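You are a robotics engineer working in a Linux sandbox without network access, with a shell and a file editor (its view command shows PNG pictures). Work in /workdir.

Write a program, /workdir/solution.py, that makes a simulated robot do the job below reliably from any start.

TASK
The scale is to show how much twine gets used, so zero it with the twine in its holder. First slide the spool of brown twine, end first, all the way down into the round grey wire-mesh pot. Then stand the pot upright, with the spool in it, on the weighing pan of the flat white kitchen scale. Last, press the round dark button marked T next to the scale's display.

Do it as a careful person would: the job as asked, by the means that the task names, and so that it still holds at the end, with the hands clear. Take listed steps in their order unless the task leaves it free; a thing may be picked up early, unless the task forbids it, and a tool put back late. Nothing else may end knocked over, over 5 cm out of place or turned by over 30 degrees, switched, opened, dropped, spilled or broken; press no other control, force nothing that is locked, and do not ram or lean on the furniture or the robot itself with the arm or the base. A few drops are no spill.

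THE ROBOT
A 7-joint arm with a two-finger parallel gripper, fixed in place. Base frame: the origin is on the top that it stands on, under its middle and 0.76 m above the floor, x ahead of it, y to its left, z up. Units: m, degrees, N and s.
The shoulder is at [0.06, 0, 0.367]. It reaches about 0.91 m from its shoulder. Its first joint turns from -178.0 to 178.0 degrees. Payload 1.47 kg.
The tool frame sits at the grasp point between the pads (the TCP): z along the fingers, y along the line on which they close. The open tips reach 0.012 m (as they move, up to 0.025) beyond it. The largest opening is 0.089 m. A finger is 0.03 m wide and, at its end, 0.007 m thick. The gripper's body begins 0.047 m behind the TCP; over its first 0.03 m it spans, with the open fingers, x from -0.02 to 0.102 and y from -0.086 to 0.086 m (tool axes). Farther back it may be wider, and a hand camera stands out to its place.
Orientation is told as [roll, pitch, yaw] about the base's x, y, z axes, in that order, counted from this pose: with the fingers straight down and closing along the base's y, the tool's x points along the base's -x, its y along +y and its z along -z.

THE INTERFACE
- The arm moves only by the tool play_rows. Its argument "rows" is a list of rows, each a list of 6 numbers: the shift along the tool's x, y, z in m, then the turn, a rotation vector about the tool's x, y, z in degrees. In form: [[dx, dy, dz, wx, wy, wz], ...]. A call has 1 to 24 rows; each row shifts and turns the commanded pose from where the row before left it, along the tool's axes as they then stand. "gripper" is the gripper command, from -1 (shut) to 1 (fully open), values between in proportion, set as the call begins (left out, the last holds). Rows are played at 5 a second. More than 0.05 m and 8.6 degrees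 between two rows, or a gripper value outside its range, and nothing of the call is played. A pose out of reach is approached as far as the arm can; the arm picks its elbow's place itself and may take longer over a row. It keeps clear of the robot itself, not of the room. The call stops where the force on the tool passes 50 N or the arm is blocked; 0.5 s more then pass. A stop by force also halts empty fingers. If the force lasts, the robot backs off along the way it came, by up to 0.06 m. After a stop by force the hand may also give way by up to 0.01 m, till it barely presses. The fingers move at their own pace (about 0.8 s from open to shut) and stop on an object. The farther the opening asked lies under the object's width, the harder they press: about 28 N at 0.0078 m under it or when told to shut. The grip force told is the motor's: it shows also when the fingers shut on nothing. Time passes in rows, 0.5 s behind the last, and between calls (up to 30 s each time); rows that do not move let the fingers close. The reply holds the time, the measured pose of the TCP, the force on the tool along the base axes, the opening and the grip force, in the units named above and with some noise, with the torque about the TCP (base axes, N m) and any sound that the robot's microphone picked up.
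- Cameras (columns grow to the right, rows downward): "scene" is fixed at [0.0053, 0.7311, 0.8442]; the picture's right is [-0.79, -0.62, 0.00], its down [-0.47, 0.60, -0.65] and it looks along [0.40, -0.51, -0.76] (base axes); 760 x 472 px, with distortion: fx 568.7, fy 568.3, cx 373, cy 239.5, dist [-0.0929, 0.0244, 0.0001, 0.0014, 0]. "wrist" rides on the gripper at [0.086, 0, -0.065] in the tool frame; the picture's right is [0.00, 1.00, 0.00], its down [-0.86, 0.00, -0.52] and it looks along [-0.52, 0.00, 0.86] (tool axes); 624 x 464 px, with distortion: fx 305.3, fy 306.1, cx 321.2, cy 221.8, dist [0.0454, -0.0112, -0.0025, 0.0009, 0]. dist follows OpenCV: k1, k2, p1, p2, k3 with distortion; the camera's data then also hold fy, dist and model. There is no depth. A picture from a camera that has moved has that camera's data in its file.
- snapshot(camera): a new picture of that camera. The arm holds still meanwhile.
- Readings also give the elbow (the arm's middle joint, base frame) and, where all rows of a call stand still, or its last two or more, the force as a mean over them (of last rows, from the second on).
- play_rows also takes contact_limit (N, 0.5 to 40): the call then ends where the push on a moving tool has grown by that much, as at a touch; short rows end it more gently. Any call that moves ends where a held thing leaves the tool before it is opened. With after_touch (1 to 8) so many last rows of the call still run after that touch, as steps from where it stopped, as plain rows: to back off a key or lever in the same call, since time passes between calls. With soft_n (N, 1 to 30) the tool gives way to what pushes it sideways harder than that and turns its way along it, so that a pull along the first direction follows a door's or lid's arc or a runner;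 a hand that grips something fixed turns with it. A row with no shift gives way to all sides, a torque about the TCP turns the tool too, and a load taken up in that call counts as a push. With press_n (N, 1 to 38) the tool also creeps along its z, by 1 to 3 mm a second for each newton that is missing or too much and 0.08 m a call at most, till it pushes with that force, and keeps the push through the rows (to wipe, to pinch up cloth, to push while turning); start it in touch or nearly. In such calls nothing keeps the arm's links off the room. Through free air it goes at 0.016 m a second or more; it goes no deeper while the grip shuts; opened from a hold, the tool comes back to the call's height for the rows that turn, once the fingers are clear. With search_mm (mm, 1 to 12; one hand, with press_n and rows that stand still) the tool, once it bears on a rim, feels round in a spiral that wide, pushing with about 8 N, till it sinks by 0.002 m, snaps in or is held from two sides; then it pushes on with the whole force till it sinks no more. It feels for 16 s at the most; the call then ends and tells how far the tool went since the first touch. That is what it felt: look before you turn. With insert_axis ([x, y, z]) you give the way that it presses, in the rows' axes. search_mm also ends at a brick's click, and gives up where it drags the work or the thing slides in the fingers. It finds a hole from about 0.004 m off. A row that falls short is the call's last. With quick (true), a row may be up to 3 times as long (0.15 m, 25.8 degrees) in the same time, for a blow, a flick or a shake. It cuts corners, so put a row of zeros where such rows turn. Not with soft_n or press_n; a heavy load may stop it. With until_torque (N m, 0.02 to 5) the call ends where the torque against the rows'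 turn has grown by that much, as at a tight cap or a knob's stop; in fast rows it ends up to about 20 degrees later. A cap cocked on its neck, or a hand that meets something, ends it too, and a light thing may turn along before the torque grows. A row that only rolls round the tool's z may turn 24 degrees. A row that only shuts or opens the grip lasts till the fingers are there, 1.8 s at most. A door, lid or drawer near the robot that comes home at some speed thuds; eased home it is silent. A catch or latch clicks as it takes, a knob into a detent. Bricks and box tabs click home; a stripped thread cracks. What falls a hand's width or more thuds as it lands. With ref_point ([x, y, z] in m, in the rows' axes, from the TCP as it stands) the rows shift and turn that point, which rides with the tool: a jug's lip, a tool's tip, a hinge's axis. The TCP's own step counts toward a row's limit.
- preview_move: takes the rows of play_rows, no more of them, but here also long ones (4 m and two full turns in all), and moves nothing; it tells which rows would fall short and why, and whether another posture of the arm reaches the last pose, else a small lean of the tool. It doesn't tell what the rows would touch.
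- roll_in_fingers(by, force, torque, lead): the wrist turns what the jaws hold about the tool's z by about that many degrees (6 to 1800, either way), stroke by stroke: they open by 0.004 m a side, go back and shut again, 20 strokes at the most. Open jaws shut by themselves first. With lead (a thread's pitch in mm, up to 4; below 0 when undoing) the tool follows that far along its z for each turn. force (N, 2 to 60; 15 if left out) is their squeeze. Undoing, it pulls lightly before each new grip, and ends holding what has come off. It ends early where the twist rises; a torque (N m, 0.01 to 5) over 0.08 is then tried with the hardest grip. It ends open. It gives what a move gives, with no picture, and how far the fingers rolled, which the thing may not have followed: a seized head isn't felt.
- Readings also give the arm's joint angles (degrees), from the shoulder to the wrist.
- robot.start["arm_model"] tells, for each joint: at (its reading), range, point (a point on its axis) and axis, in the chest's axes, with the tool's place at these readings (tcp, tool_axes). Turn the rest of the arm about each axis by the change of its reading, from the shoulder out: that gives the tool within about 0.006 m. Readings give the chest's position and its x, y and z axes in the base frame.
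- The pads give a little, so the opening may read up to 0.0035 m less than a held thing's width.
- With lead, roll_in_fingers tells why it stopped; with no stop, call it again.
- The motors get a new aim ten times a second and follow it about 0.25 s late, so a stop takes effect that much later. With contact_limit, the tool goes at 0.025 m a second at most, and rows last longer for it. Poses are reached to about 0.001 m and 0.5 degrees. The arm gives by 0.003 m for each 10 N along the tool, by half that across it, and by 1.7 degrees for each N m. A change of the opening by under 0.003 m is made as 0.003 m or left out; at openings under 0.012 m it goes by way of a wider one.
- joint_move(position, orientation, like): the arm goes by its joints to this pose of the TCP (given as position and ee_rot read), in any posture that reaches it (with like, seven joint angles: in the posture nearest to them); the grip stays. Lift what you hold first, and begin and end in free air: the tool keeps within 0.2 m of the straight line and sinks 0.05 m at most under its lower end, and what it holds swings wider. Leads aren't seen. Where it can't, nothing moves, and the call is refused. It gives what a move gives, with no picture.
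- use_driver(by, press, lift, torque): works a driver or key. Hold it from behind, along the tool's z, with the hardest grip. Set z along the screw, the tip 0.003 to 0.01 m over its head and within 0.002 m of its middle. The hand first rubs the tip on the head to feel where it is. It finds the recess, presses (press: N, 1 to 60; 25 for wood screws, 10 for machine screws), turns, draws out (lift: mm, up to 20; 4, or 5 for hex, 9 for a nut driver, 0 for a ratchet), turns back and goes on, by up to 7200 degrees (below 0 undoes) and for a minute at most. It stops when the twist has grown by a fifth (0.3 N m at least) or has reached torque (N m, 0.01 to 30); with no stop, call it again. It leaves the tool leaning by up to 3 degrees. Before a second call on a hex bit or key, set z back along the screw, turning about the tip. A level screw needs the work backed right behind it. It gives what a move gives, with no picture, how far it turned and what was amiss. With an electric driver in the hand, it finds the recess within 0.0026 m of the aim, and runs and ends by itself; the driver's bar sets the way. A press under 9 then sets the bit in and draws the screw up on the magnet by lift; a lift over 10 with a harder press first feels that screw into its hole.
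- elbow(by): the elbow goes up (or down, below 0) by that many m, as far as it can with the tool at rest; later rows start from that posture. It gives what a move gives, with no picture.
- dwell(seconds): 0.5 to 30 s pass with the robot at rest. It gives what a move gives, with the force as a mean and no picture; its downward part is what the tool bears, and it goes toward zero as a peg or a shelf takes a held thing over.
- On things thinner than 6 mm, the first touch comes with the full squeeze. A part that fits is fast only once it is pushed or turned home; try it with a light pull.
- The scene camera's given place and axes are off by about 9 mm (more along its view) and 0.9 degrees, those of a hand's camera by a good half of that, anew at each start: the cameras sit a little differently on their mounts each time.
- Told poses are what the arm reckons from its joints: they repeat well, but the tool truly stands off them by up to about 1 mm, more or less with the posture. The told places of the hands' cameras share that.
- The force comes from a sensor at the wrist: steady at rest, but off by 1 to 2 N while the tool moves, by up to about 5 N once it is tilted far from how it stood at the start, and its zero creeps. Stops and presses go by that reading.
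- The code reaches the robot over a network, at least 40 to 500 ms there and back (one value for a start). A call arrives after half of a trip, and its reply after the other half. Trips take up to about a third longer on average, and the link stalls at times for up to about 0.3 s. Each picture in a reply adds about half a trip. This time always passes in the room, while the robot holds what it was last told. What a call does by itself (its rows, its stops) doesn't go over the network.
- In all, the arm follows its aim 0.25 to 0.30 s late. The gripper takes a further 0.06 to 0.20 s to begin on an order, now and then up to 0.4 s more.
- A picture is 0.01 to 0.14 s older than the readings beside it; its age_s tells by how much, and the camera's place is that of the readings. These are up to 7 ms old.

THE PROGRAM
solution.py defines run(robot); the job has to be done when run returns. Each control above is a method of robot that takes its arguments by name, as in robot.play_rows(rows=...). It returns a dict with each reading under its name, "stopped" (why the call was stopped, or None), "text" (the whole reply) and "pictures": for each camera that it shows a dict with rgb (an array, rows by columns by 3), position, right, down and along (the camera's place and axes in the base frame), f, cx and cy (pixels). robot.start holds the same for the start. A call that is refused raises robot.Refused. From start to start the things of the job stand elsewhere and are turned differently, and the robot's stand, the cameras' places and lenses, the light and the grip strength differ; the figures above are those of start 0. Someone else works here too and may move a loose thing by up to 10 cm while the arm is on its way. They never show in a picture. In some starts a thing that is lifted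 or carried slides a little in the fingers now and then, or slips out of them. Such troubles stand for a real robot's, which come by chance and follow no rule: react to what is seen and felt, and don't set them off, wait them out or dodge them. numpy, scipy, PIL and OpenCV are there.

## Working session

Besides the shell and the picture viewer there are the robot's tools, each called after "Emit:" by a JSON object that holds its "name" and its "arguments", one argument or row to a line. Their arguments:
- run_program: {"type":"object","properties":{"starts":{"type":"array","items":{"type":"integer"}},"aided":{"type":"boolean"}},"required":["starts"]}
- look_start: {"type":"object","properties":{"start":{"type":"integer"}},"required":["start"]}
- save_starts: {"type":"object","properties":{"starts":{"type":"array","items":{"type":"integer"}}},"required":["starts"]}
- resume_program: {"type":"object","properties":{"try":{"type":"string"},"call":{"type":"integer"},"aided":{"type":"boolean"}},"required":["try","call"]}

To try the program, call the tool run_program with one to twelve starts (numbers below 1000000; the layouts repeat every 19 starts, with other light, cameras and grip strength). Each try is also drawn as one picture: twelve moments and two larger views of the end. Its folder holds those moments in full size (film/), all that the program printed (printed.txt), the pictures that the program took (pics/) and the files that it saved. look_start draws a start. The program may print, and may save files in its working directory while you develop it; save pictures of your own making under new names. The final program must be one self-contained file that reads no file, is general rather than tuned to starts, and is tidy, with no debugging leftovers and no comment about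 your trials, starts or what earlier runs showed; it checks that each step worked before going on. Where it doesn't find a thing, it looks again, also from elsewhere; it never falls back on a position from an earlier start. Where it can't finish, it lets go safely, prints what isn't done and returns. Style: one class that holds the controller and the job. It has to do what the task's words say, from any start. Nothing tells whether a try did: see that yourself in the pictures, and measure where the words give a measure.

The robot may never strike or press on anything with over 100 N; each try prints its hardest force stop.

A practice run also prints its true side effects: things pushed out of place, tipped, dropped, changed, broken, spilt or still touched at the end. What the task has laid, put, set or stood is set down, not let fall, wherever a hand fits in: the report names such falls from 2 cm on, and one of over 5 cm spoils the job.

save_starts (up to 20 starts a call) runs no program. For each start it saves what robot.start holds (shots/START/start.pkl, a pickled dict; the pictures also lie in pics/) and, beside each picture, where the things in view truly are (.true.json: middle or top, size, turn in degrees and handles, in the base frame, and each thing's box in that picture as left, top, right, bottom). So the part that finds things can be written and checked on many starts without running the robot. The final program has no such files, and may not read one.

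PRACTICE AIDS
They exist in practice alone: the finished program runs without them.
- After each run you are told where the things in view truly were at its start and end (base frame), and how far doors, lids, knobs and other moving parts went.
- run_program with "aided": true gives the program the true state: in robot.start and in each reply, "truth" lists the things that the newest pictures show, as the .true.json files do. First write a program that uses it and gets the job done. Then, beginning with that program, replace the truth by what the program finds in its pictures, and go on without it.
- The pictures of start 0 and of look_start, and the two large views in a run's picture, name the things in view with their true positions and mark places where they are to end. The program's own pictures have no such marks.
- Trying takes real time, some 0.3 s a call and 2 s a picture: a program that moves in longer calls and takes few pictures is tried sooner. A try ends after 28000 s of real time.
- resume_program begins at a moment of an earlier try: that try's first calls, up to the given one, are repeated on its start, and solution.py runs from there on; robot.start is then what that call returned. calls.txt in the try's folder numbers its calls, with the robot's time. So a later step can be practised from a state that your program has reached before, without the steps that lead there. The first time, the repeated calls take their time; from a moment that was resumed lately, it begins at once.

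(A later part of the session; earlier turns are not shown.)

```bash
        ink = cv2.morphologyEx(shade, cv2.MORPH_BLACKHAT, np.ones((11, 11), np.uint8)).mean(axis=0)
        middle, ends = ink[np.abs(x[0]) < 0.016].mean(), ink[np.abs(x[0]) > 0.020].mean()
        return middle > 0.02 and ends < 0.35 * middle

    # ------------------------------------------------------------------ pictures

    def digest(self, shot, mount=np.zeros(6), blur=1.0):
        """A picture's camera, corrected by mount, with maps of its edges and of twine colour."""
        axes = Rotation.from_matrix(np.array([shot[name] for name in ('right', 'down', 'along')]).T).as_matrix()
        rgb = shot['rgb'].astype(np.float32)
        smooth = cv2.GaussianBlur(rgb, (0, 0), 0.9)
        grey = smooth.mean(axis=2)
        chroma = -np.diff(np.log(smooth + 4), axis=2)
        chroma -= np.median(chroma[grey >= np.percentile(grey, 60)], axis=0)
        warmth, off_hue = chroma @ np.float32([0.47, 0.88]), np.abs(chroma @ np.float32([0.88, -0.47]))
        brown = self.ramp(warmth, 0.18, 0.40) * self.ramp(off_hue, 0.22, 0.12)

        shade = cv2.GaussianBlur(np.log(rgb.mean(axis=2) + 15), (0, 0), 0.7)
        dx, dy = (cv2.Scharr(shade, -1, *order, scale=1 / 32) for order in ((1, 0), (0, 1)))
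        fine = np.dstack([dx * dx - dy * dy, 2 * dx * dy, dx * dx + dy * dy])
        wide = cv2.GaussianBlur(fine, (0, 0), blur)
        return Record(
            origin=np.array(shot['position']) + axes @ mount[:3],
            axes=axes @ Rotation.from_rotvec(mount[3:]).as_matrix(),
            lens=[float(value) for value in (shot['f'], shot.get('fy', shot['f']), shot['cx'], shot['cy'])],
            dist=[float(value) for value in shot.get('dist', [0] * 5)],
            wide_edges=np.dstack([wide[..., :2] / (wide[..., 2:] + 0.012 ** 2), 1 - brown]),
            fine_edges=np.dstack([fine[..., :2] / (fine[..., 2:] + 0.02 ** 2) ** 0.75, 1 - brown]),
            shade=shade, brown=brown, lit=self.ramp(grey, 8, 28))

    @staticmethod
    def project(view, points):
        local = (np.float32(points) - np.float32(view.origin)) @ np.float32(view.axes)
        depth = np.maximum(local[..., 2], 0.01)
        x, y = np.clip(local[..., 0] / depth, -1.5, 1.5), np.clip(local[..., 1] / depth, -1.5, 1.5)
        (k1, k2, p1, p2, k3), (fx, fy, cx, cy) = view.dist, view.lens
        r2 = x * x + y * y
        gain = 1 + r2 * (k1 + r2 * (k2 + r2 * k3)) + 2 * (p1 * y + p2 * x)
        return np.stack([(x * gain + p2 * r2) * fx + cx, (y * gain + p1 * r2) * fy + cy], axis=-1)

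    @staticmethod
    def sample(image, pixels):
        values = cv2.remap(image, pixels.reshape(-1, pixels.shape[-2], 2), None, cv2.INTER_LINEAR)
        return values.reshape(pixels.shape[:-1] + image.shape[2:])

    def edge_support(self, view, edges, points, tangents):
        """How well the picture's edges run along the tangents, and how free of twine it is there."""
        pixels = self.project(view, points)
        dx, dy = np.moveaxis(self.project(view, points + 0.001 * tangents) - pixels, -1, 0)
        cosine, sine, free = np.moveaxis(self.sample(edges, pixels), -1, 0)
        return (cosine * (dy * dy - dx * dx) - 2 * sine * dx * dy) / (dx * dx + dy * dy + 1e-9), free

    def table_grid(self, view, height, step):
        """A level grid of places about the robot, and which of them the picture shows."""
        def lay(low, high, spacing):
            x, y = np.meshgrid(np.arange(low[0], high[0], spacing), np.arange(low[1], high[1], spacing))
            grid = np.float32(np.dstack([x, y, np.full_like(x, height)]))
            pixels, rays = self.project(view, grid), self.unit(grid - view.origin)
            shown = np.all((pixels > 0) & (pixels < view.shade.shape[::-1]), axis=2)
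            shown &= (rays[..., 2] < -0.3) & (rays @ view.axes[:, 2] > 0.3)
            shown &= np.hypot(x - self.shoulder[0], y - self.shoulder[1]) < 0.95
            return grid, shown & np.any(np.abs(grid - PLATE_AT)[..., :2] > PLATE_HALF[:2] - 0.02, axis=2)

        grid, shown = lay(self.shoulder - 1, self.shoulder + 1, 0.02)
        if shown.any():
            return lay(grid[shown].min(axis=0) - 0.02, grid[shown].max(axis=0) + 0.02, step)
        return grid, shown

    # ------------------------------------------------------------------ small helpers

    @staticmethod
    def peaks(score, count, spread):
        top = (score == maximum_filter(score, spread)) & (score > 0)
        return [tuple(i) for i in np.argwhere(top)[np.argsort(-score[top])[:count]]]

    @staticmethod
    def climb(score, steps, start=None):
        """The nearby maximum of a score, with its value; steps are the first strides."""
        steps = np.array(steps, float)
        best = np.zeros(len(steps)) if start is None else np.array(start) / steps
        for size in (1.0, -0.5):
            simplex = best + np.vstack([np.zeros(len(steps)), size * np.eye(len(steps))])
            found = minimize(lambda x: -score(x * steps), best, method='Nelder-Mead',
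                             options={'initial_simplex': simplex, 'xatol': 0.03, 'fatol': np.inf})
            best = found.x
        return best * steps, -found.fun

    @staticmethod
    def thing(centre, axis, match=0.0):
        return Record(centre=centre, axis=axis, match=match, in_pot=False)

    @staticmethod
    def apart(one, other):
        """How far two poses of a thing differ, at its worse end."""
        return max(np.linalg.norm(one.centre - other.centre + end * (one.axis - other.axis)) for end in (-0.04, 0.04))

    @staticmethod
    def tip(opening):
        return np.interp(opening, *TIP_BY_OPENING)

    @staticmethod
    def at(point, height):
        return np.array([point[0], point[1], height], float)

    @staticmethod
    def unit(vectors):
        return vectors / np.maximum(np.linalg.norm(vectors, axis=-1, keepdims=True), 1e-9)

    @staticmethod
    def ramp(values, low, high):
        return np.clip((values - low) / (high - low), 0, 1)

    @staticmethod
    def turn(axis, degrees):
        cosine, sine = np.cos(np.radians(degrees)), np.sin(np.radians(degrees))
        if axis == 'y':
            return np.array([[cosine, 0, sine], [0, 1, 0], [-sine, 0, cosine]])
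        return np.array([[cosine, -sine, 0], [sine, cosine, 0], [0, 0, 1]])

    def frame(self, axis):
        """Axes whose z is the given one and whose y is level."""
        return (self.turn('z', np.degrees(np.arctan2(axis[1], axis[0])))
                @ self.turn('y', np.degrees(np.arccos(np.clip(axis[2], -1, 1)))))


def run(robot):
    TwineJob(robot).run()
E
cat > work/shim.py <<'E'


# ---- development shim ----
import pickle as _pickle, time as _time
np.set_printoptions(precision=4, suppress=True, linewidth=200)
def _say(*a): open('out.txt', 'a').write(' '.join(map(str, a)) + '\n')
_NAMES = {'pot': 'pen pot', 'spool': 'cord spool', 'scale': 'kitchen scale tare button'}
class _Spy:
    def __init__(s, robot):
        s.r, s.start, s.Refused, s.log, s.T, s.job, s.n = robot, robot.start, robot.Refused, [], {}, None, 0
        s.T.update({t['name']: t for t in robot.start.get('truth', [])})
    def __getattr__(s, name):
        def call(**k):
            s.n += 1
            r = getattr(s.r, name)(**k)
            if name == 'snapshot':
                s.T.update({t['name']: t for t in r.get('truth', [])})
                import sys; f = sys._getframe(2); tags = []
                while f and len(tags) < 2:
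                    if not f.f_code.co_name.startswith('_'): tags.append(f.f_code.co_name)
                    f = f.f_back
                s.log.append(dict(tag='<'.join(tags), cam=k['camera'], pic=r['pictures'][k['camera']], truth={n: s.T[n] for n in s.T if n in _NAMES.values() or 'pan' in n}, mount=s.job.mount.copy(), known=_pickle.loads(_pickle.dumps(s.job.known)), held=_pickle.loads(_pickle.dumps(s.job.held)), state={a: b for a, b in s.job.readings.items() if a not in ('pictures', 'truth')}))
                _say(f'    #{s.n} pic', len(s.log) - 1, k['camera'], s.log[-1]['tag'])
            elif name == 'preview_move':
                if 'short' in r['text']: _say(f'    #{s.n} preview', r['text'][:110])
            else:
                _say(f'    #{s.n}', name[:5], r['t'], r['position'], r['ee_rot'], 'F', r['force'], 'w', r['width'], r['finger_force'], 'q', [round(q) for q in r['joint angles']], (r['stopped'] or '')[:60], r.get('heard', ''))
            return r
        return call
def _thing(job, kind, t):
    if t is None: return 'None'
    T = job.robot.T.get(_NAMES[kind]); c = t.place[:2] if kind == 'scale' else t.centre
    err = ''
    if T and 'truth' in job.robot.start: err = f"err {np.round((c - np.array(T['centre'])[:len(c)]) * 1e3, 1)} tilt {T.get('tilt', '')}"
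    return f'{kind} {np.round(c, 3)} ax {np.round(t.axis, 2)} m {t.match:.2f} {err}'
def _wrap(name, show):
    f = getattr(TwineJob, name)
    def _g(self, *a, **k):
        t = _time.process_time(); r = f(self, *a, **k)
        _say(name, show(self, a, r), f'({_time.process_time() - t:.0f}s)'); return r
    setattr(TwineJob, name, _g)
_wrap('locate', lambda j, a, r: _thing(j, a[0], j.known[a[0]]))
_wrap('look_again', lambda j, a, r: _thing(j, a[0], r))
_wrap('find_pot_past_spool', lambda j, a, r: _thing(j, 'pot', r))
_wrap('calibrate', lambda j, a, r: (np.round(j.mount[:3] * 1e3, 1), np.round(np.degrees(j.mount[3:]), 2), _thing(j, 'pot', j.known['pot'])))
_wrap('fit_spool_freely', lambda j, a, r: _thing(j, 'spool', r) + f' off {np.round((r.centre - a[1]) * 1e3, 1)}')
_wrap('measure_held_spool', lambda j, a, r: _thing(j, 'spool', j.thing(j.pose()[0] + j.pose()[1] @ j.held.centre, j.pose()[1] @ j.held.axis)))
_wrap('plan_pick', lambda j, a, r: (a[0], None if r[0] is None else ('lean', round(float(np.degrees(np.arctan2(r[1].axis[0], -r[1].axis[2])))), 'spins', round(j.spin(*r[0][2])), round(j.spin(*r[0][-1])))))
_wrap('still_there', lambda j, a, r: (r, round(float(j.pot_match(a[1], j.known['pot'].centre, j.known['pot'].axis) if a[0] == 'pot' else j.spool_quality(a[1], j.known['spool'].centre, j.known['spool'].axis)), 2)))
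for _n in ('pick', 'carry', 'slide_in', 'set_down', 'set_aside', 'note_slip', 'press_button', 'display_shows_zero', 'spool_is_seated', 'mouth_is_ahead'):
    _wrap(_n, lambda j, a, r: r)
def run(robot):
    spy = _Spy(robot); job = TwineJob(spy); spy.job = job
    try:
        if '_prelude' in globals(): _prelude(job)
        job.run()
    finally: _pickle.dump(spy.log, open('log.pkl', 'wb'))
E
cat > work/build.sh <<'E'
cd /workdir; cp work/job.py solution.py; if [ "$1" = dev ]; then cat work/shim.py $2 >> solution.py; fi; python3 -c "import ast;ast.parse(open('solution.py').read())"
E
bash work/build.sh dev
```

```text
(no output)
```

Emit:
{"name": "run_program", "arguments": {
  "starts": [0],
  "aided": true
}}

```text
start 0: the program ran to its end; ended at 134 s after 79 calls; force stops 0; side effects: none; picture: runs/008_start0/film.png
truly, at the start (base frame, m): cord spool middle [0.212, 0.221, 0.056], turned -154.0 degrees; pen pot middle [0.379, 0.479, 0.049], turned 74.0 degrees; kitchen scale pan top [0.535, 0.56, 0.018], turned 45.0 degrees; kitchen scale tare button middle [0.647, 0.525, 0.019], slid to -0.0 (shut 0.0, open 0.002)
truly, at the end (base frame, m): cord spool middle [0.536, 0.558, 0.078], turned -167.0 degrees; pen pot middle [0.536, 0.56, 0.067], turned 64.0 degrees; kitchen scale pan top [0.535, 0.56, 0.018], turned 45.0 degrees; kitchen scale tare button middle [0.647, 0.525, 0.019], slid to -0.0 (shut 0.0, open 0.002); kitchen scale middle [0.547, 0.547, 0.009], turned 45.0 degrees; green and white spare braid middle [0.318, 0.537, 0.003], its own corners [[0.505, 0.704, 0.003], [0.485, 0.724, 0.003], [0.132, 0.37, 0.003], [0.151, 0.351, 0.003]], 100% lying open; length of red ribbon middle [0.294, 0.583, 0.0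], its own corners [[0.432, 0.728, 0.0], [0.422, 0.737, 0.0], [0.157, 0.437, 0.0], [0.167, 0.428, 0.0]], 100% lying open; length of white cord middle [0.232, 0.614, 0.002]; clothes peg middle [0.16, 0.666, 0.005], turned -175.0 degrees
truly, parts that move: kitchen scale tare button slides from 0 (shut) to 2 (open) mm: -0 at the start, -0 to -0 on the way, -0 at the end; peg jaw turns from 0 (shut) to 14 (open) degrees: -0 at the start, -0 to -0 on the way, -0 at the end; peg jaw turns from 0 (shut) to 14 (open) degrees: -0 at the start, -0 to -0 on the way, -0 at the end; peg jaw turns from 0 (shut) to 14 (open) degrees: -0 at the start, -0 to -0 on the way, -0 at the end; glue gun switch slides from 0 (shut) to 7 (open) mm: 7 at the start, 7 to 7 on the way, 7 at the end
Done: the spool is in the pot, the pot is on the pan, and the scale is zeroed.
```

```bash
cd /workdir; cat work/job.py
```

```text
"""Put the spool of twine into the mesh pot, stand the pot on the kitchen scale, press T.

Lengths are in metres and angles in degrees.  A pose is (position, axes) of the tool, with the
tool's axes as columns.  The pot and the spool are each known by a centre and an axis; the scale
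by [x, y, yaw], where x and y are those of its button.
"""
from types import SimpleNamespace as Record

import cv2
import numpy as np
from scipy.ndimage import maximum_filter
from scipy.optimize import least_squares, minimize
from scipy.spatial.transform import Rotation

UP = np.array([0.0, 0.0, 1.0])

# The things.  Heights along the pot and the spool count from their centres.
RADIUS = {'pot': 0.040, 'spool': 0.0325}
HALF_HEIGHT = {'pot': 0.049, 'spool': 0.056}
POT_FLOOR = 0.004
POT_RING_RADIUS, POT_RING_HALF_WIDTH = 0.0392, 0.0011
POT_RING_HEIGHTS, POT_RING_HALF_HEIGHTS = (0.0465, -0.0430), (0.0032, 0.0032)
SPOOL_CORE_RADIUS, SPOOL_SHOULDER = 0.0145, 0.050
SPOOL_PROFILE = ((0.0145, 0.056), (0.024, 0.049), (0.0305, 0.041), (0.032, 0.030))

# The scale's top, from its middle, with x to the right of someone reading the display.
SCALE_HALF, SCALE_TOP, SCALE_CORNER = np.array([0.085, 0.110]), 0.018, 0.020
PAN_AT, PAN_HALF = np.array([0.0, 0.018]), np.array([0.073, 0.070])
DISPLAY_AT, DISPLAY_HALF = np.array([0.0, -0.086]), np.array([0.030, 0.012])
BUTTON_AT, BUTTON_RADIUS, BUTTON_TOP = np.array([0.055, -0.086]), 0.009, 0.021

# The robot.
FINGERS_DOWN = np.diag([-1.0, 1.0, -1.0])
FULL_OPENING = 0.0888
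FINGER_HALF_WIDTH = 0.015
TIP_BY_OPENING = ((0.0, 0.030, 0.065, 0.080, 0.089), (0.0245, 0.0243, 0.0205, 0.016, 0.0125))
PAD_POINT = np.array([0.0, 0.0, 0.008])
WRIST_BEHIND, WRIST_ASIDE, WRIST_RANGE = 0.247, 0.076, (0.175, 0.641)
HAND_BALLS = ((0, 0.033, -0.07, 0.024), (0, -0.033, -0.07, 0.024), (0, 0, -0.07, 0.024),
              (0, 0, -0.12, 0.05), (0, 0, -0.17, 0.045), (0, 0, -0.23, 0.05),
              (0.086, 0, -0.067, 0.023), (0.06, 0, -0.10, 0.014), (-0.045, 0, -0.11, 0.025))
PLATE_AT, PLATE_HALF = np.array([0.0, 0.05, 0.05]), np.array([0.13, 0.17, 0.05])
COLUMNS = ((0.06, 0.0, 0.065), (-0.10, 0.17, 0.035))

TRAVEL_HEIGHT = 0.24
CARRY_HEIGHT = 0.035
SPOOL_GRIP_DEPTH = 0.027
POT_GRIP_HEIGHT = 0.029
GOOD_MATCH = {'pot': 0.62, 'spool': 0.74, 'scale': 0.50}


class TwineJob:
    """Sees, plans and moves; raises RuntimeError inside where the job cannot go on."""

    def __init__(self, robot):
        self.robot = robot
        self.readings = robot.start
        self.commanded = self.pose()
        self.shoulder = (np.array(robot.start['chest position'])
                         + np.array(robot.start['arm_model']['point'][1]) @ robot.start['chest axes'])
        self.mount = np.zeros(6)
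        self.known = {}
        self.footings = []
        self.held = None
        self.to_do = ['put the spool into the pot', 'stand the pot on the pan', 'zero the scale']
        self.steps_done = 0

    # ------------------------------------------------------------------ the job

    def run(self):
        try:
            self.work()
            print('Done: the spool is in the pot, the pot is on the pan, and the scale is zeroed.')
        except (RuntimeError, self.robot.Refused) as trouble:
            self.let_go_safely()
            print(f'Stopped, because {trouble}. Not done: {"; ".join(self.to_do[self.steps_done:])}.')

    def work(self):
        """Looks at how things stand and does the first step that is still open, until none is."""
        view = self.digest(self.robot.start['pictures']['scene'])
        for kind in ('pot', 'spool', 'scale'):
            for guess in self.sightings(kind, view)[:1]:
                self.known[kind] = guess
        self.unfold()
        self.calibrate()
        self.locate('scale')
        for _ in range(14):
            self.steps_done = 0
            view = self.locate('pot')
            if self.known['pot'].axis[2] < 0.7:
                self.stand_pot_up()
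                continue
            if not self.spool_is_seated(view):
                self.fill_pot()
                continue
            self.steps_done = 1
            if not self.pot_is_on_pan():
                self.move_pot_to_pan()
                continue
            self.steps_done = 2
            if self.zero_scale():
                return
        raise RuntimeError('it kept going wrong')

    def fill_pot(self):
        if 'spool' not in self.known or not self.known['spool'].in_pot:
            self.locate('spool')
        if not self.pick('spool', self.seat()):
            return
        if self.held.direct and self.carry(self.seat(), self.above_rim()) and self.slide_in():
            return
        if self.held:
            self.set_aside()

    def slide_in(self):
        """Lines the held spool up with the pot, lowers it as far as the fingers can go, lets go."""
        for _ in range(5):
            view = self.look()
            self.measure_held_spool(view)
            aimed_at = self.known['pot']
            pot = self.find_pot_past_spool(view)
            if pot is None or pot.axis[2] < 0.98:
                return False
            self.known['pot'] = pot
            position, axes = self.pose()
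            high = self.upright_pose(self.held, self.at(pot.centre, self.above_rim()), self.spin(position, axes))
            settled = self.apart(pot, aimed_at) < 0.006 and np.linalg.norm(high[0] - position) < 0.012
            if not self.move(high, speed=0.06) or not self.held:
                return False
            if not settled:
                continue
            seated = self.upright_pose(self.held, self.seat(), self.spin(*high))
            touched = self.feel((seated[0] - 0.004 * UP, seated[1]), 3)
            if not self.held:
                return False
            if touched and self.pose()[0][2] - seated[0][2] < 0.022:
                self.release()
                return True
            if not self.move(high, speed=0.06) or not self.held:
                return False
        return False

    def move_pot_to_pan(self):
        if not self.pick('pot', self.stand_on_pan()):
            return
        if self.held.direct:
            for _ in range(3):
                target = self.stand_on_pan()
                if not self.carry(target, HALF_HEIGHT['pot'] + CARRY_HEIGHT):
                    break
                for scale in self.sightings('scale', self.look(), GOOD_MATCH['scale'] - 0.05)[:1]:
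                    self.known['scale'] = scale
                if np.linalg.norm(self.stand_on_pan() - target) < 0.012:
                    self.set_down(target)
                    break
        if self.held:
            self.set_aside()

    def stand_pot_up(self):
        pot = self.known['pot']
        if not self.mouth_is_ahead(pot):
            pot.axis = -pot.axis
        if self.pick('pot', None):
            self.set_aside()

    def zero_scale(self):
        for force in (6, 12, 22, 35):
            self.locate('scale')
            if not self.pot_is_on_pan():
                return False
            clicked = self.press_button(force)
            if self.display_shows_zero(self.locate('scale')) and clicked:
                return self.spool_is_seated(self.locate('pot')) and self.pot_is_on_pan()
        raise RuntimeError('the display did not go to zero')

    def press_button(self, force):
        """Presses straight down with an edge of the shut fingertips; tells if the button gave."""
        button = self.on_scale(self.known['scale'].place, BUTTON_AT, BUTTON_TOP)
        edge = np.array([-FINGER_HALF_WIDTH, 0, self.tip(0)])
        options = []
        for lean in range(20, 66, 5):
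            for spin in range(-60, 61, 15):
                axes = self.attitude(button, lean, spin)
                touch = button - axes @ edge
                way = [(touch + 0.012 * UP - back * axes[:, 2] + back * UP, axes) for back in (0.12, 0.05, 0)]
                strain = max(self.strain(pose, 0, ['scale']) for pose in way + [(touch, axes)])
                options.append((strain, way + [(touch - 0.004 * UP, axes)], None))
        way, _ = self.first_in_reach(options)
        if way is None:
            raise RuntimeError('the button is out of reach')
        self.grip(0)
        clicked = False
        if self.travel(way[0]) and self.move(way[1], speed=0.08) and not self.feel(way[2], 4):
            stroke = (way[3][0] - force * 0.0005 * UP, way[3][1])
            rows = self.rows(self.path(self.commanded, stroke, 0.001))[:23]
            rows.append([*(0.012 * UP @ stroke[1]), 0, 0, 0])
            self.play(rows, contact_limit=force, after_touch=1)
            self.commanded = self.pose()
            clicked = 'click' in self.readings['text']
        self.move(way[1], speed=0.08)
        self.move(way[0])
        self.grip(FULL_OPENING)
        return clicked

    def let_go_safely(self):
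        try:
            if self.held:
                self.set_aside()
        except (RuntimeError, self.robot.Refused):
            pass
        try:
            position, axes = self.pose()
            if self.held:
                self.feel((self.at(position, 0.03), axes), 3)
            self.release()
        except (RuntimeError, self.robot.Refused):
            print('The hand could not be drawn clear.')

    def seat(self):
        return self.known['pot'].centre + (HALF_HEIGHT['spool'] + POT_FLOOR - HALF_HEIGHT['pot']) * UP

    def above_rim(self):
        return self.known['pot'].centre[2] + HALF_HEIGHT['pot'] + HALF_HEIGHT['spool'] + 0.014

    def stand_on_pan(self):
        return self.on_scale(self.known['scale'].place, PAN_AT, SCALE_TOP + HALF_HEIGHT['pot'])

    def pot_is_on_pan(self):
        pot = self.known['pot']
        offset = self.from_scale(pot.centre)[:2] - PAN_AT
        return pot.axis[2] > 0.99 and bool(np.all(np.abs(offset) < PAN_HALF - RADIUS['pot'] - 0.005))

    # ------------------------------------------------------------------ picking and placing

    def pick(self, kind, target):
        """Grips a thing so that it can be stood at target, or failing that somewhere handier."""
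        thing = self.known[kind]
        way, held = self.plan_pick(kind, [] if target is None else [target])
        direct = way is not None
        if not direct:
            way, held = self.plan_pick(kind, self.free_spots(kind))
        if way is None:
            raise RuntimeError(f'the {kind} cannot be gripped where it is')
        ready, grasp = way[1:3]
        if not (self.travel(way[0]) and self.move(ready, speed=0.1)):
            return self.back_off()
        now = self.look_again(kind)
        if now is None or self.apart(now, thing) > 0.008:
            return self.back_off()
        self.known[kind] = now
        shift = now.centre - thing.centre
        ready, grasp = (ready[0] + shift, ready[1]), (grasp[0] + shift, grasp[1])
        if not self.move(ready, speed=0.05) or self.feel(grasp, 3) or not self.still_there(kind, self.look()):
            return self.back_off()
        width = 2 * RADIUS[kind]
        self.grip(width - 0.013)
        if abs(self.readings['width'] - width) > 0.006 or self.readings['finger_force'] < 5:
            return self.back_off()
        held.kind, held.direct = kind, direct
        self.held = held
        del self.known[kind]
        self.move((grasp[0] + CARRY_HEIGHT * UP, grasp[1]), speed=0.06)
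        return self.held is not None

    def plan_pick(self, kind, targets):
        """The easiest way to the thing whose grip also serves at one of the targets."""
        thing = self.known[kind]
        lying = thing.axis[2] < 0.7
        ignore = ['pot', 'spool'] if kind == 'pot' and self.spool_in_pot() else [kind]
        options = []
        for lean in range(-70, 71, 5):
            held = self.hold_for(kind, lean)
            ends = [self.plan_place(kind, held, target) for target in targets]
            end_strain, end = min(ends, key=lambda e: e[0], default=(np.inf, None))
            if end_strain == np.inf:
                continue
            for way_up in ((1, -1) if lying and kind == 'spool' else (1,)):
                frame = self.frame(way_up * thing.axis)
                for roll in range(0, 360, 10):
                    axes = frame @ self.turn('z', roll) @ self.turn('y', -lean) @ np.diag([1.0, -1.0, -1.0])
                    if axes[2, 2] > -0.55 or abs(axes[2, 1]) > 0.45:
                        continue
                    grasp = thing.centre - axes @ held.centre
                    ready = grasp - 0.045 * axes[:, 2] + 0.025 * UP
                    lifted = grasp + (0.11 if lying else CARRY_HEIGHT) * UP
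                    way = [(p, axes) for p in (self.at(ready, TRAVEL_HEIGHT), ready, grasp, lifted)]
                    strain = max(self.strain(pose, FULL_OPENING, ignore) for pose in way[1:3])
                    options.append((strain + end_strain, way + end, held))
        return self.first_in_reach(options)

    def plan_place(self, kind, held, target):
        """Strain and poses, above and down, for the easiest way to stand a held thing at target."""
        rise = 0.11 if kind == 'spool' else CARRY_HEIGHT
        options = []
        for spin in range(-135, 136, 15):
            poses = [self.upright_pose(held, target + lift * UP, spin) for lift in (rise, 0)]
            ignore = ['pot', 'spool'] if kind == 'spool' or self.spool_in_pot() else ['pot']
            options.append((max(self.strain(pose, FULL_OPENING, ignore) for pose in poses), poses))
        return min(options, key=lambda option: option[0])

    def hold_for(self, kind, lean):
        """Where a thing lies in the tool's frame when gripped with the fingers leaning to its axis.

        The spool is taken near its top, as the fingers do not fit between it and the pot's wall.
        """
        sine, cosine = np.sin(np.radians(lean)), np.cos(np.radians(lean))
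        axis = np.array([sine, 0, -cosine])
        height = POT_GRIP_HEIGHT
        if kind == 'spool':
            overhang = (self.tip(2 * RADIUS[kind]) - PAD_POINT[2]) * cosine + FINGER_HALF_WIDTH * abs(sine)
            height = HALF_HEIGHT[kind] - SPOOL_GRIP_DEPTH + overhang
        return Record(centre=PAD_POINT - height * axis, axis=axis)

    def upright_pose(self, held, centre, spin):
        axes = self.attitude(centre, np.degrees(np.arctan2(held.axis[0], -held.axis[2])), spin)
        return centre - axes @ held.centre, axes

    def carry(self, target, height):
        """Brings the held thing upright to this height over target, low over the table if it can."""
        kind = self.held.kind
        strain, poses = self.plan_place(kind, self.held, target)
        if strain == np.inf:
            return False
        end = self.upright_pose(self.held, self.at(target, height), self.spin(*poses[1]))
        position, axes = self.pose()
        if (axes @ self.held.axis)[2] < 0.9:
            lift = max(end[0][2], 0.17) - min(position[2], end[0][2])
            way = [(position + lift * UP, axes), (self.at(end[0], position[2] + lift), end[1]), end]
< truncated lines 330-773 >
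...ht in SPOOL_PROFILE for end in (1, -1)]
        return cv2.convexHull(self.project(view, np.concatenate(points)))[:, 0]

    @staticmethod
    def silhouette(view, outline, margin=0):
        """A soft mask of a convex outline, and the part of the picture that the mask covers."""
        size = np.array(view.shade.shape[::-1])
        low = np.clip(np.floor(outline.min(axis=0)) - margin - 1, 0, size - 1).astype(int)
        high = np.clip(np.ceil(outline.max(axis=0)) + margin + 2, low + 1, size).astype(int)
        mask = np.zeros((high - low)[::-1], np.uint8)
        cv2.fillConvexPoly(mask, np.int32((outline - low) * 16), 255, cv2.LINE_AA, 4)
        return mask / np.float32(255), np.s_[low[1]:high[1], low[0]:high[0]]

    def spool_cover(self, view, centre, axis):
        """Brown pixels less other pixels inside the spool's outline; dark ones count as neither."""
        mask, part = self.silhouette(view, self.spool_outline(view, centre, axis))
        return float((mask * (2 * view.brown[part] - 1) * view.lit[part]).sum())

    def spool_quality(self, view, centre, axis):
        """The share of brown inside the spool's outline less that in a band around it."""
        outline = self.spool_outline(view, centre, axis)
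        area = cv2.contourArea(outline)
        margin = int(min(0.15 * np.sqrt(area), 15)) + 1
        mask, part = self.silhouette(view, outline, margin)
        band = cv2.dilate(mask, cv2.getStructuringElement(cv2.MORPH_ELLIPSE, (2 * margin + 1,) * 2)) - mask
        brown = view.brown[part] * view.lit[part]
        inside = (mask * brown).sum() / max((mask * view.lit[part]).sum(), 0.4 * area, 1)
        return float(inside - (band * brown).sum() / max(band.sum(), 1))

    def find_spools(self, view):
        grid, shown = self.table_grid(view, 0.045, 0.004)
        brown = np.float32(self.sample(view.brown * view.lit, self.project(view, grid)) * shown)
        blobs = cv2.GaussianBlur(brown, (0, 0), 5) - cv2.GaussianBlur(brown, (0, 0), 14) - 0.08
        level = [self.turn('z', yaw)[:, 0] for yaw in range(0, 180, 30)]
        found = []
        for i in self.peaks(blobs * shown, 4, 11):
            centre = grid[i].astype(float)
            lying = max(level, key=lambda axis: self.spool_cover(view, self.resting(centre, axis), axis))
            fits = [self.fit_spool(view, centre, axis) for axis in (UP, lying)]
            found.append(max(fits, key=lambda one: self.spool_cover(view, one.centre, one.axis) * (1 + 0.03 * one.axis[2])))
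        return found

    def fit_spool(self, view, centre, axis):
        """Fits the spool at rest: on its end, tipped onto its shoulder, or on its side."""
        frame = self.frame(axis)

        def placed(x):
            tipped = self.unit(frame @ [x[2], x[3], 1])
            return self.resting(centre + [x[0], x[1], 0], tipped), tipped

        x, _ = self.climb(lambda x: self.spool_cover(view, *placed(x)), [0.005, 0.005, 0.12, 0.12])
        centre, axis = placed(x)
        axis = axis * np.copysign(1, axis[2])
        if axis[2] > np.cos(np.radians(9)):
            axis = UP
        elif axis[2] < 0.35:
            axis = self.unit(axis * [1, 1, 0])
        x, _ = self.climb(lambda x: self.spool_cover(view, self.resting(centre + [*x, 0], axis), axis), [0.002] * 2)
        centre = self.resting(centre + [*x, 0], axis)
        return self.thing(centre, axis, self.spool_quality(view, centre, axis))

    def resting(self, point, axis):
        """The centre of the spool resting over a point with this axis."""
        side, up = np.hypot(*axis[:2]), abs(axis[2])
        height = max(SPOOL_CORE_RADIUS * side + HALF_HEIGHT['spool'] * up, RADIUS['spool'] * side + SPOOL_SHOULDER * up)
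        if 'scale' in self.known and np.all(np.abs(self.from_scale(point)[:2]) < SCALE_HALF):
            height += SCALE_TOP
        return self.at(point, height)

    def fit_spool_freely(self, view, centre, axis):
        """Fits the spool where the pot, not the table, holds it."""
        shift, _ = self.climb(lambda x: self.spool_cover(view, centre + x, axis), [0.003, 0.003, 0.006])
        spool = self.thing(centre + shift, axis, self.spool_quality(view, centre + shift, axis))
        spool.in_pot = True
        return spool

    def spool_is_seated(self, view):
        spool = self.fit_spool_freely(view, self.seat(), self.known['pot'].axis)
        offset = spool.centre - self.seat()
        if spool.match > 0.45 and np.hypot(*offset[:2]) < 0.025:
            self.known['spool'] = spool
            return offset[2] < 0.02
        if 'spool' in self.known:
            self.known['spool'].in_pot = False
        return False

    def measure_held_spool(self, view):
        """Takes in how far the spool has slid and swung between the pads."""
        position, axes = self.pose()
        held = self.held

        def placed(x):
            swing = self.turn('y', x[2])
            return PAD_POINT + swing @ (held.centre - PAD_POINT) + [x[0], 0, x[1]], swing @ held.axis

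        def score(x):
            centre, axis = placed(x)
            return self.spool_cover(view, position + axes @ centre, axes @ axis)

        held.centre, held.axis = placed(self.climb(score, [0.002, 0.003, 3])[0])

    # ------------------------------------------------------------------ seeing the scale

    def on_scale(self, place, xy, height=SCALE_TOP):
        xy = np.asarray(xy) - BUTTON_AT
        points = np.concatenate([xy, np.full(xy.shape[:-1] + (1,), height)], axis=-1)
        return points @ self.turn('z', place[2]).T + [place[0], place[1], 0]

    def from_scale(self, points):
        place = self.known['scale'].place
        return (points - [place[0], place[1], 0]) @ self.turn('z', place[2]) + [*BUTTON_AT, 0]

    @staticmethod
    def box_edges(middle, half, corner, count):
        sides = (([1, 0], [0, 1]), ([1, 0], [0, -1]), ([0, 1], [1, 0]), ([0, 1], [-1, 0]))
        along = np.linspace(-1, 1, count)[:, None]
        points = [middle + half * side + along * (half - corner) * run for run, side in sides]
        return np.concatenate(points), np.repeat([run for run, _ in sides], count, axis=0)

    def find_scales(self, view):
        """Takes dark spots on a plain ground as the button, and turns the scale's outline about them."""
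        step = 0.002
        grid, shown = self.table_grid(view, BUTTON_TOP, step)
        shade = self.sample(view.shade, self.project(view, grid))
        radius = step * np.hypot(*np.mgrid[-10:11, -10:11])
        disc, band = np.float32(radius < BUTTON_RADIUS), np.float32(np.abs(radius - 0.015) < 0.003)
        inner, outer, square = (cv2.filter2D(image, -1, kernel / kernel.sum())
                                for image, kernel in ((shade, disc), (shade, band), (shade ** 2, band)))
        spots = (outer - inner - 2 * np.sqrt(np.abs(square - outer ** 2))) * shown

        angles = np.arange(32) * np.pi / 16
        ring = np.c_[np.cos(angles), np.sin(angles)]
        parts = [self.box_edges(0, SCALE_HALF, SCALE_CORNER, 24), self.box_edges(DISPLAY_AT, DISPLAY_HALF, 0.003, 8),
                 (BUTTON_AT + BUTTON_RADIUS * ring, ring[:, ::-1] * [-1, 1])]
        points, tangents = (np.concatenate(part) for part in zip(*parts))
        weights = np.concatenate([np.full(len(part[0]), share / len(part[0])) for part, share in zip(parts, (0.5, 0.25, 0.25))])

        def match(place):
            support, _ = self.edge_support(view, view.wide_edges, self.on_scale(place, points),
                                           tangents @ self.turn('z', place[2])[:, :2].T)
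            return support @ weights

        starts = [max(([*grid[i][:2], yaw] for yaw in range(0, 360, 3)), key=match) for i in self.peaks(spots, 24, 9)]
        found = []
        for start in sorted(starts, key=match)[-4:]:
            place, score = self.climb(match, [0.001, 0.001, 1], start)
            scale = self.thing(self.on_scale(place, [0.02, -0.03]), UP, score)
            scale.place = place
            found.append(scale)
        return found

    def display_shows_zero(self, view):
        """Whether the display's text, which is centred, is as short as '0 g'."""
        x, y = np.meshgrid(np.arange(-0.029, 0.0291, 0.0005), np.arange(-0.009, 0.0091, 0.0005))
        points = self.on_scale(self.known['scale'].place, DISPLAY_AT + np.dstack([x, y]))
        shade = self.sample(view.shade, self.project(view, points))
        ink = cv2.morphologyEx(shade, cv2.MORPH_BLACKHAT, np.ones((11, 11), np.uint8)).mean(axis=0)
        middle, ends = ink[np.abs(x[0]) < 0.016].mean(), ink[np.abs(x[0]) > 0.020].mean()
        return middle > 0.02 and ends < 0.35 * middle

    # ------------------------------------------------------------------ pictures

    def digest(self, shot, mount=np.zeros(6), blur=1.0):
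        """A picture's camera, corrected by mount, with maps of its edges and of twine colour."""
        axes = Rotation.from_matrix(np.array([shot[name] for name in ('right', 'down', 'along')]).T).as_matrix()
        rgb = shot['rgb'].astype(np.float32)
        smooth = cv2.GaussianBlur(rgb, (0, 0), 0.9)
        grey = smooth.mean(axis=2)
        chroma = -np.diff(np.log(smooth + 4), axis=2)
        chroma -= np.median(chroma[grey >= np.percentile(grey, 60)], axis=0)
        warmth, off_hue = chroma @ np.float32([0.47, 0.88]), np.abs(chroma @ np.float32([0.88, -0.47]))
        brown = self.ramp(warmth, 0.18, 0.40) * self.ramp(off_hue, 0.22, 0.12)

        shade = cv2.GaussianBlur(np.log(rgb.mean(axis=2) + 15), (0, 0), 0.7)
        dx, dy = (cv2.Scharr(shade, -1, *order, scale=1 / 32) for order in ((1, 0), (0, 1)))
        fine = np.dstack([dx * dx - dy * dy, 2 * dx * dy, dx * dx + dy * dy])
        wide = cv2.GaussianBlur(fine, (0, 0), blur)
        return Record(
            origin=np.array(shot['position']) + axes @ mount[:3],
            axes=axes @ Rotation.from_rotvec(mount[3:]).as_matrix(),
            lens=[float(value) for value in (shot['f'], shot.get('fy', shot['f']), shot['cx'], shot['cy'])],
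            dist=[float(value) for value in shot.get('dist', [0] * 5)],
            wide_edges=np.dstack([wide[..., :2] / (wide[..., 2:] + 0.012 ** 2), 1 - brown]),
            fine_edges=np.dstack([fine[..., :2] / (fine[..., 2:] + 0.02 ** 2) ** 0.75, 1 - brown]),
            shade=shade, brown=brown, lit=self.ramp(grey, 8, 28))

    @staticmethod
    def project(view, points):
        local = (np.float32(points) - np.float32(view.origin)) @ np.float32(view.axes)
        depth = np.maximum(local[..., 2], 0.01)
        x, y = np.clip(local[..., 0] / depth, -1.5, 1.5), np.clip(local[..., 1] / depth, -1.5, 1.5)
        (k1, k2, p1, p2, k3), (fx, fy, cx, cy) = view.dist, view.lens
        r2 = x * x + y * y
        gain = 1 + r2 * (k1 + r2 * (k2 + r2 * k3)) + 2 * (p1 * y + p2 * x)
        return np.stack([(x * gain + p2 * r2) * fx + cx, (y * gain + p1 * r2) * fy + cy], axis=-1)

    @staticmethod
    def sample(image, pixels):
        values = cv2.remap(image, pixels.reshape(-1, pixels.shape[-2], 2), None, cv2.INTER_LINEAR)
        return values.reshape(pixels.shape[:-1] + image.shape[2:])

    def edge_support(self, view, edges, points, tangents):
        """How well the picture's edges run along the tangents, and how free of twine it is there."""
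        pixels = self.project(view, points)
        dx, dy = np.moveaxis(self.project(view, points + 0.001 * tangents) - pixels, -1, 0)
        cosine, sine, free = np.moveaxis(self.sample(edges, pixels), -1, 0)
        return (cosine * (dy * dy - dx * dx) - 2 * sine * dx * dy) / (dx * dx + dy * dy + 1e-9), free

    def table_grid(self, view, height, step):
        """A level grid of places about the robot, and which of them the picture shows."""
        def lay(low, high, spacing):
            x, y = np.meshgrid(np.arange(low[0], high[0], spacing), np.arange(low[1], high[1], spacing))
            grid = np.float32(np.dstack([x, y, np.full_like(x, height)]))
            pixels, rays = self.project(view, grid), self.unit(grid - view.origin)
            shown = np.all((pixels > 0) & (pixels < view.shade.shape[::-1]), axis=2)
            shown &= (rays[..., 2] < -0.3) & (rays @ view.axes[:, 2] > 0.3)
            shown &= np.hypot(x - self.shoulder[0], y - self.shoulder[1]) < 0.95
            return grid, shown & np.any(np.abs(grid - PLATE_AT)[..., :2] > PLATE_HALF[:2] - 0.02, axis=2)

        grid, shown = lay(self.shoulder - 1, self.shoulder + 1, 0.02)
        if shown.any():
            return lay(grid[shown].min(axis=0) - 0.02, grid[shown].max(axis=0) + 0.02, step)
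        return grid, shown

    # ------------------------------------------------------------------ small helpers

    @staticmethod
    def peaks(score, count, spread):
        top = (score == maximum_filter(score, spread)) & (score > 0)
        return [tuple(i) for i in np.argwhere(top)[np.argsort(-score[top])[:count]]]

    @staticmethod
    def climb(score, steps, start=None):
        """The nearby maximum of a score, with its value; steps are the first strides."""
        steps = np.array(steps, float)
        best = np.zeros(len(steps)) if start is None else np.array(start) / steps
        for size in (1.0, -0.5):
            simplex = best + np.vstack([np.zeros(len(steps)), size * np.eye(len(steps))])
            found = minimize(lambda x: -score(x * steps), best, method='Nelder-Mead',
                             options={'initial_simplex': simplex, 'xatol': 0.03, 'fatol': np.inf})
            best = found.x
        return best * steps, -found.fun

    @staticmethod
    def thing(centre, axis, match=0.0):
        return Record(centre=centre, axis=axis, match=match, in_pot=False)

    @staticmethod
    def apart(one, other):
        """How far two poses of a thing differ, at its worse end."""
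        return max(np.linalg.norm(one.centre - other.centre + end * (one.axis - other.axis)) for end in (-0.04, 0.04))

    @staticmethod
    def tip(opening):
        return np.interp(opening, *TIP_BY_OPENING)

    @staticmethod
    def at(point, height):
        return np.array([point[0], point[1], height], float)

    @staticmethod
    def unit(vectors):
        return vectors / np.maximum(np.linalg.norm(vectors, axis=-1, keepdims=True), 1e-9)

    @staticmethod
    def ramp(values, low, high):
        return np.clip((values - low) / (high - low), 0, 1)

    @staticmethod
    def turn(axis, degrees):
        cosine, sine = np.cos(np.radians(degrees)), np.sin(np.radians(degrees))
        if axis == 'y':
            return np.array([[cosine, 0, sine], [0, 1, 0], [-sine, 0, cosine]])
        return np.array([[cosine, -sine, 0], [sine, cosine, 0], [0, 0, 1]])

    def frame(self, axis):
        """Axes whose z is the given one and whose y is level."""
        return (self.turn('z', np.degrees(np.arctan2(axis[1], axis[0])))
                @ self.turn('y', np.degrees(np.arccos(np.clip(axis[2], -1, 1)))))


def run(robot):
    TwineJob(robot).run()
```

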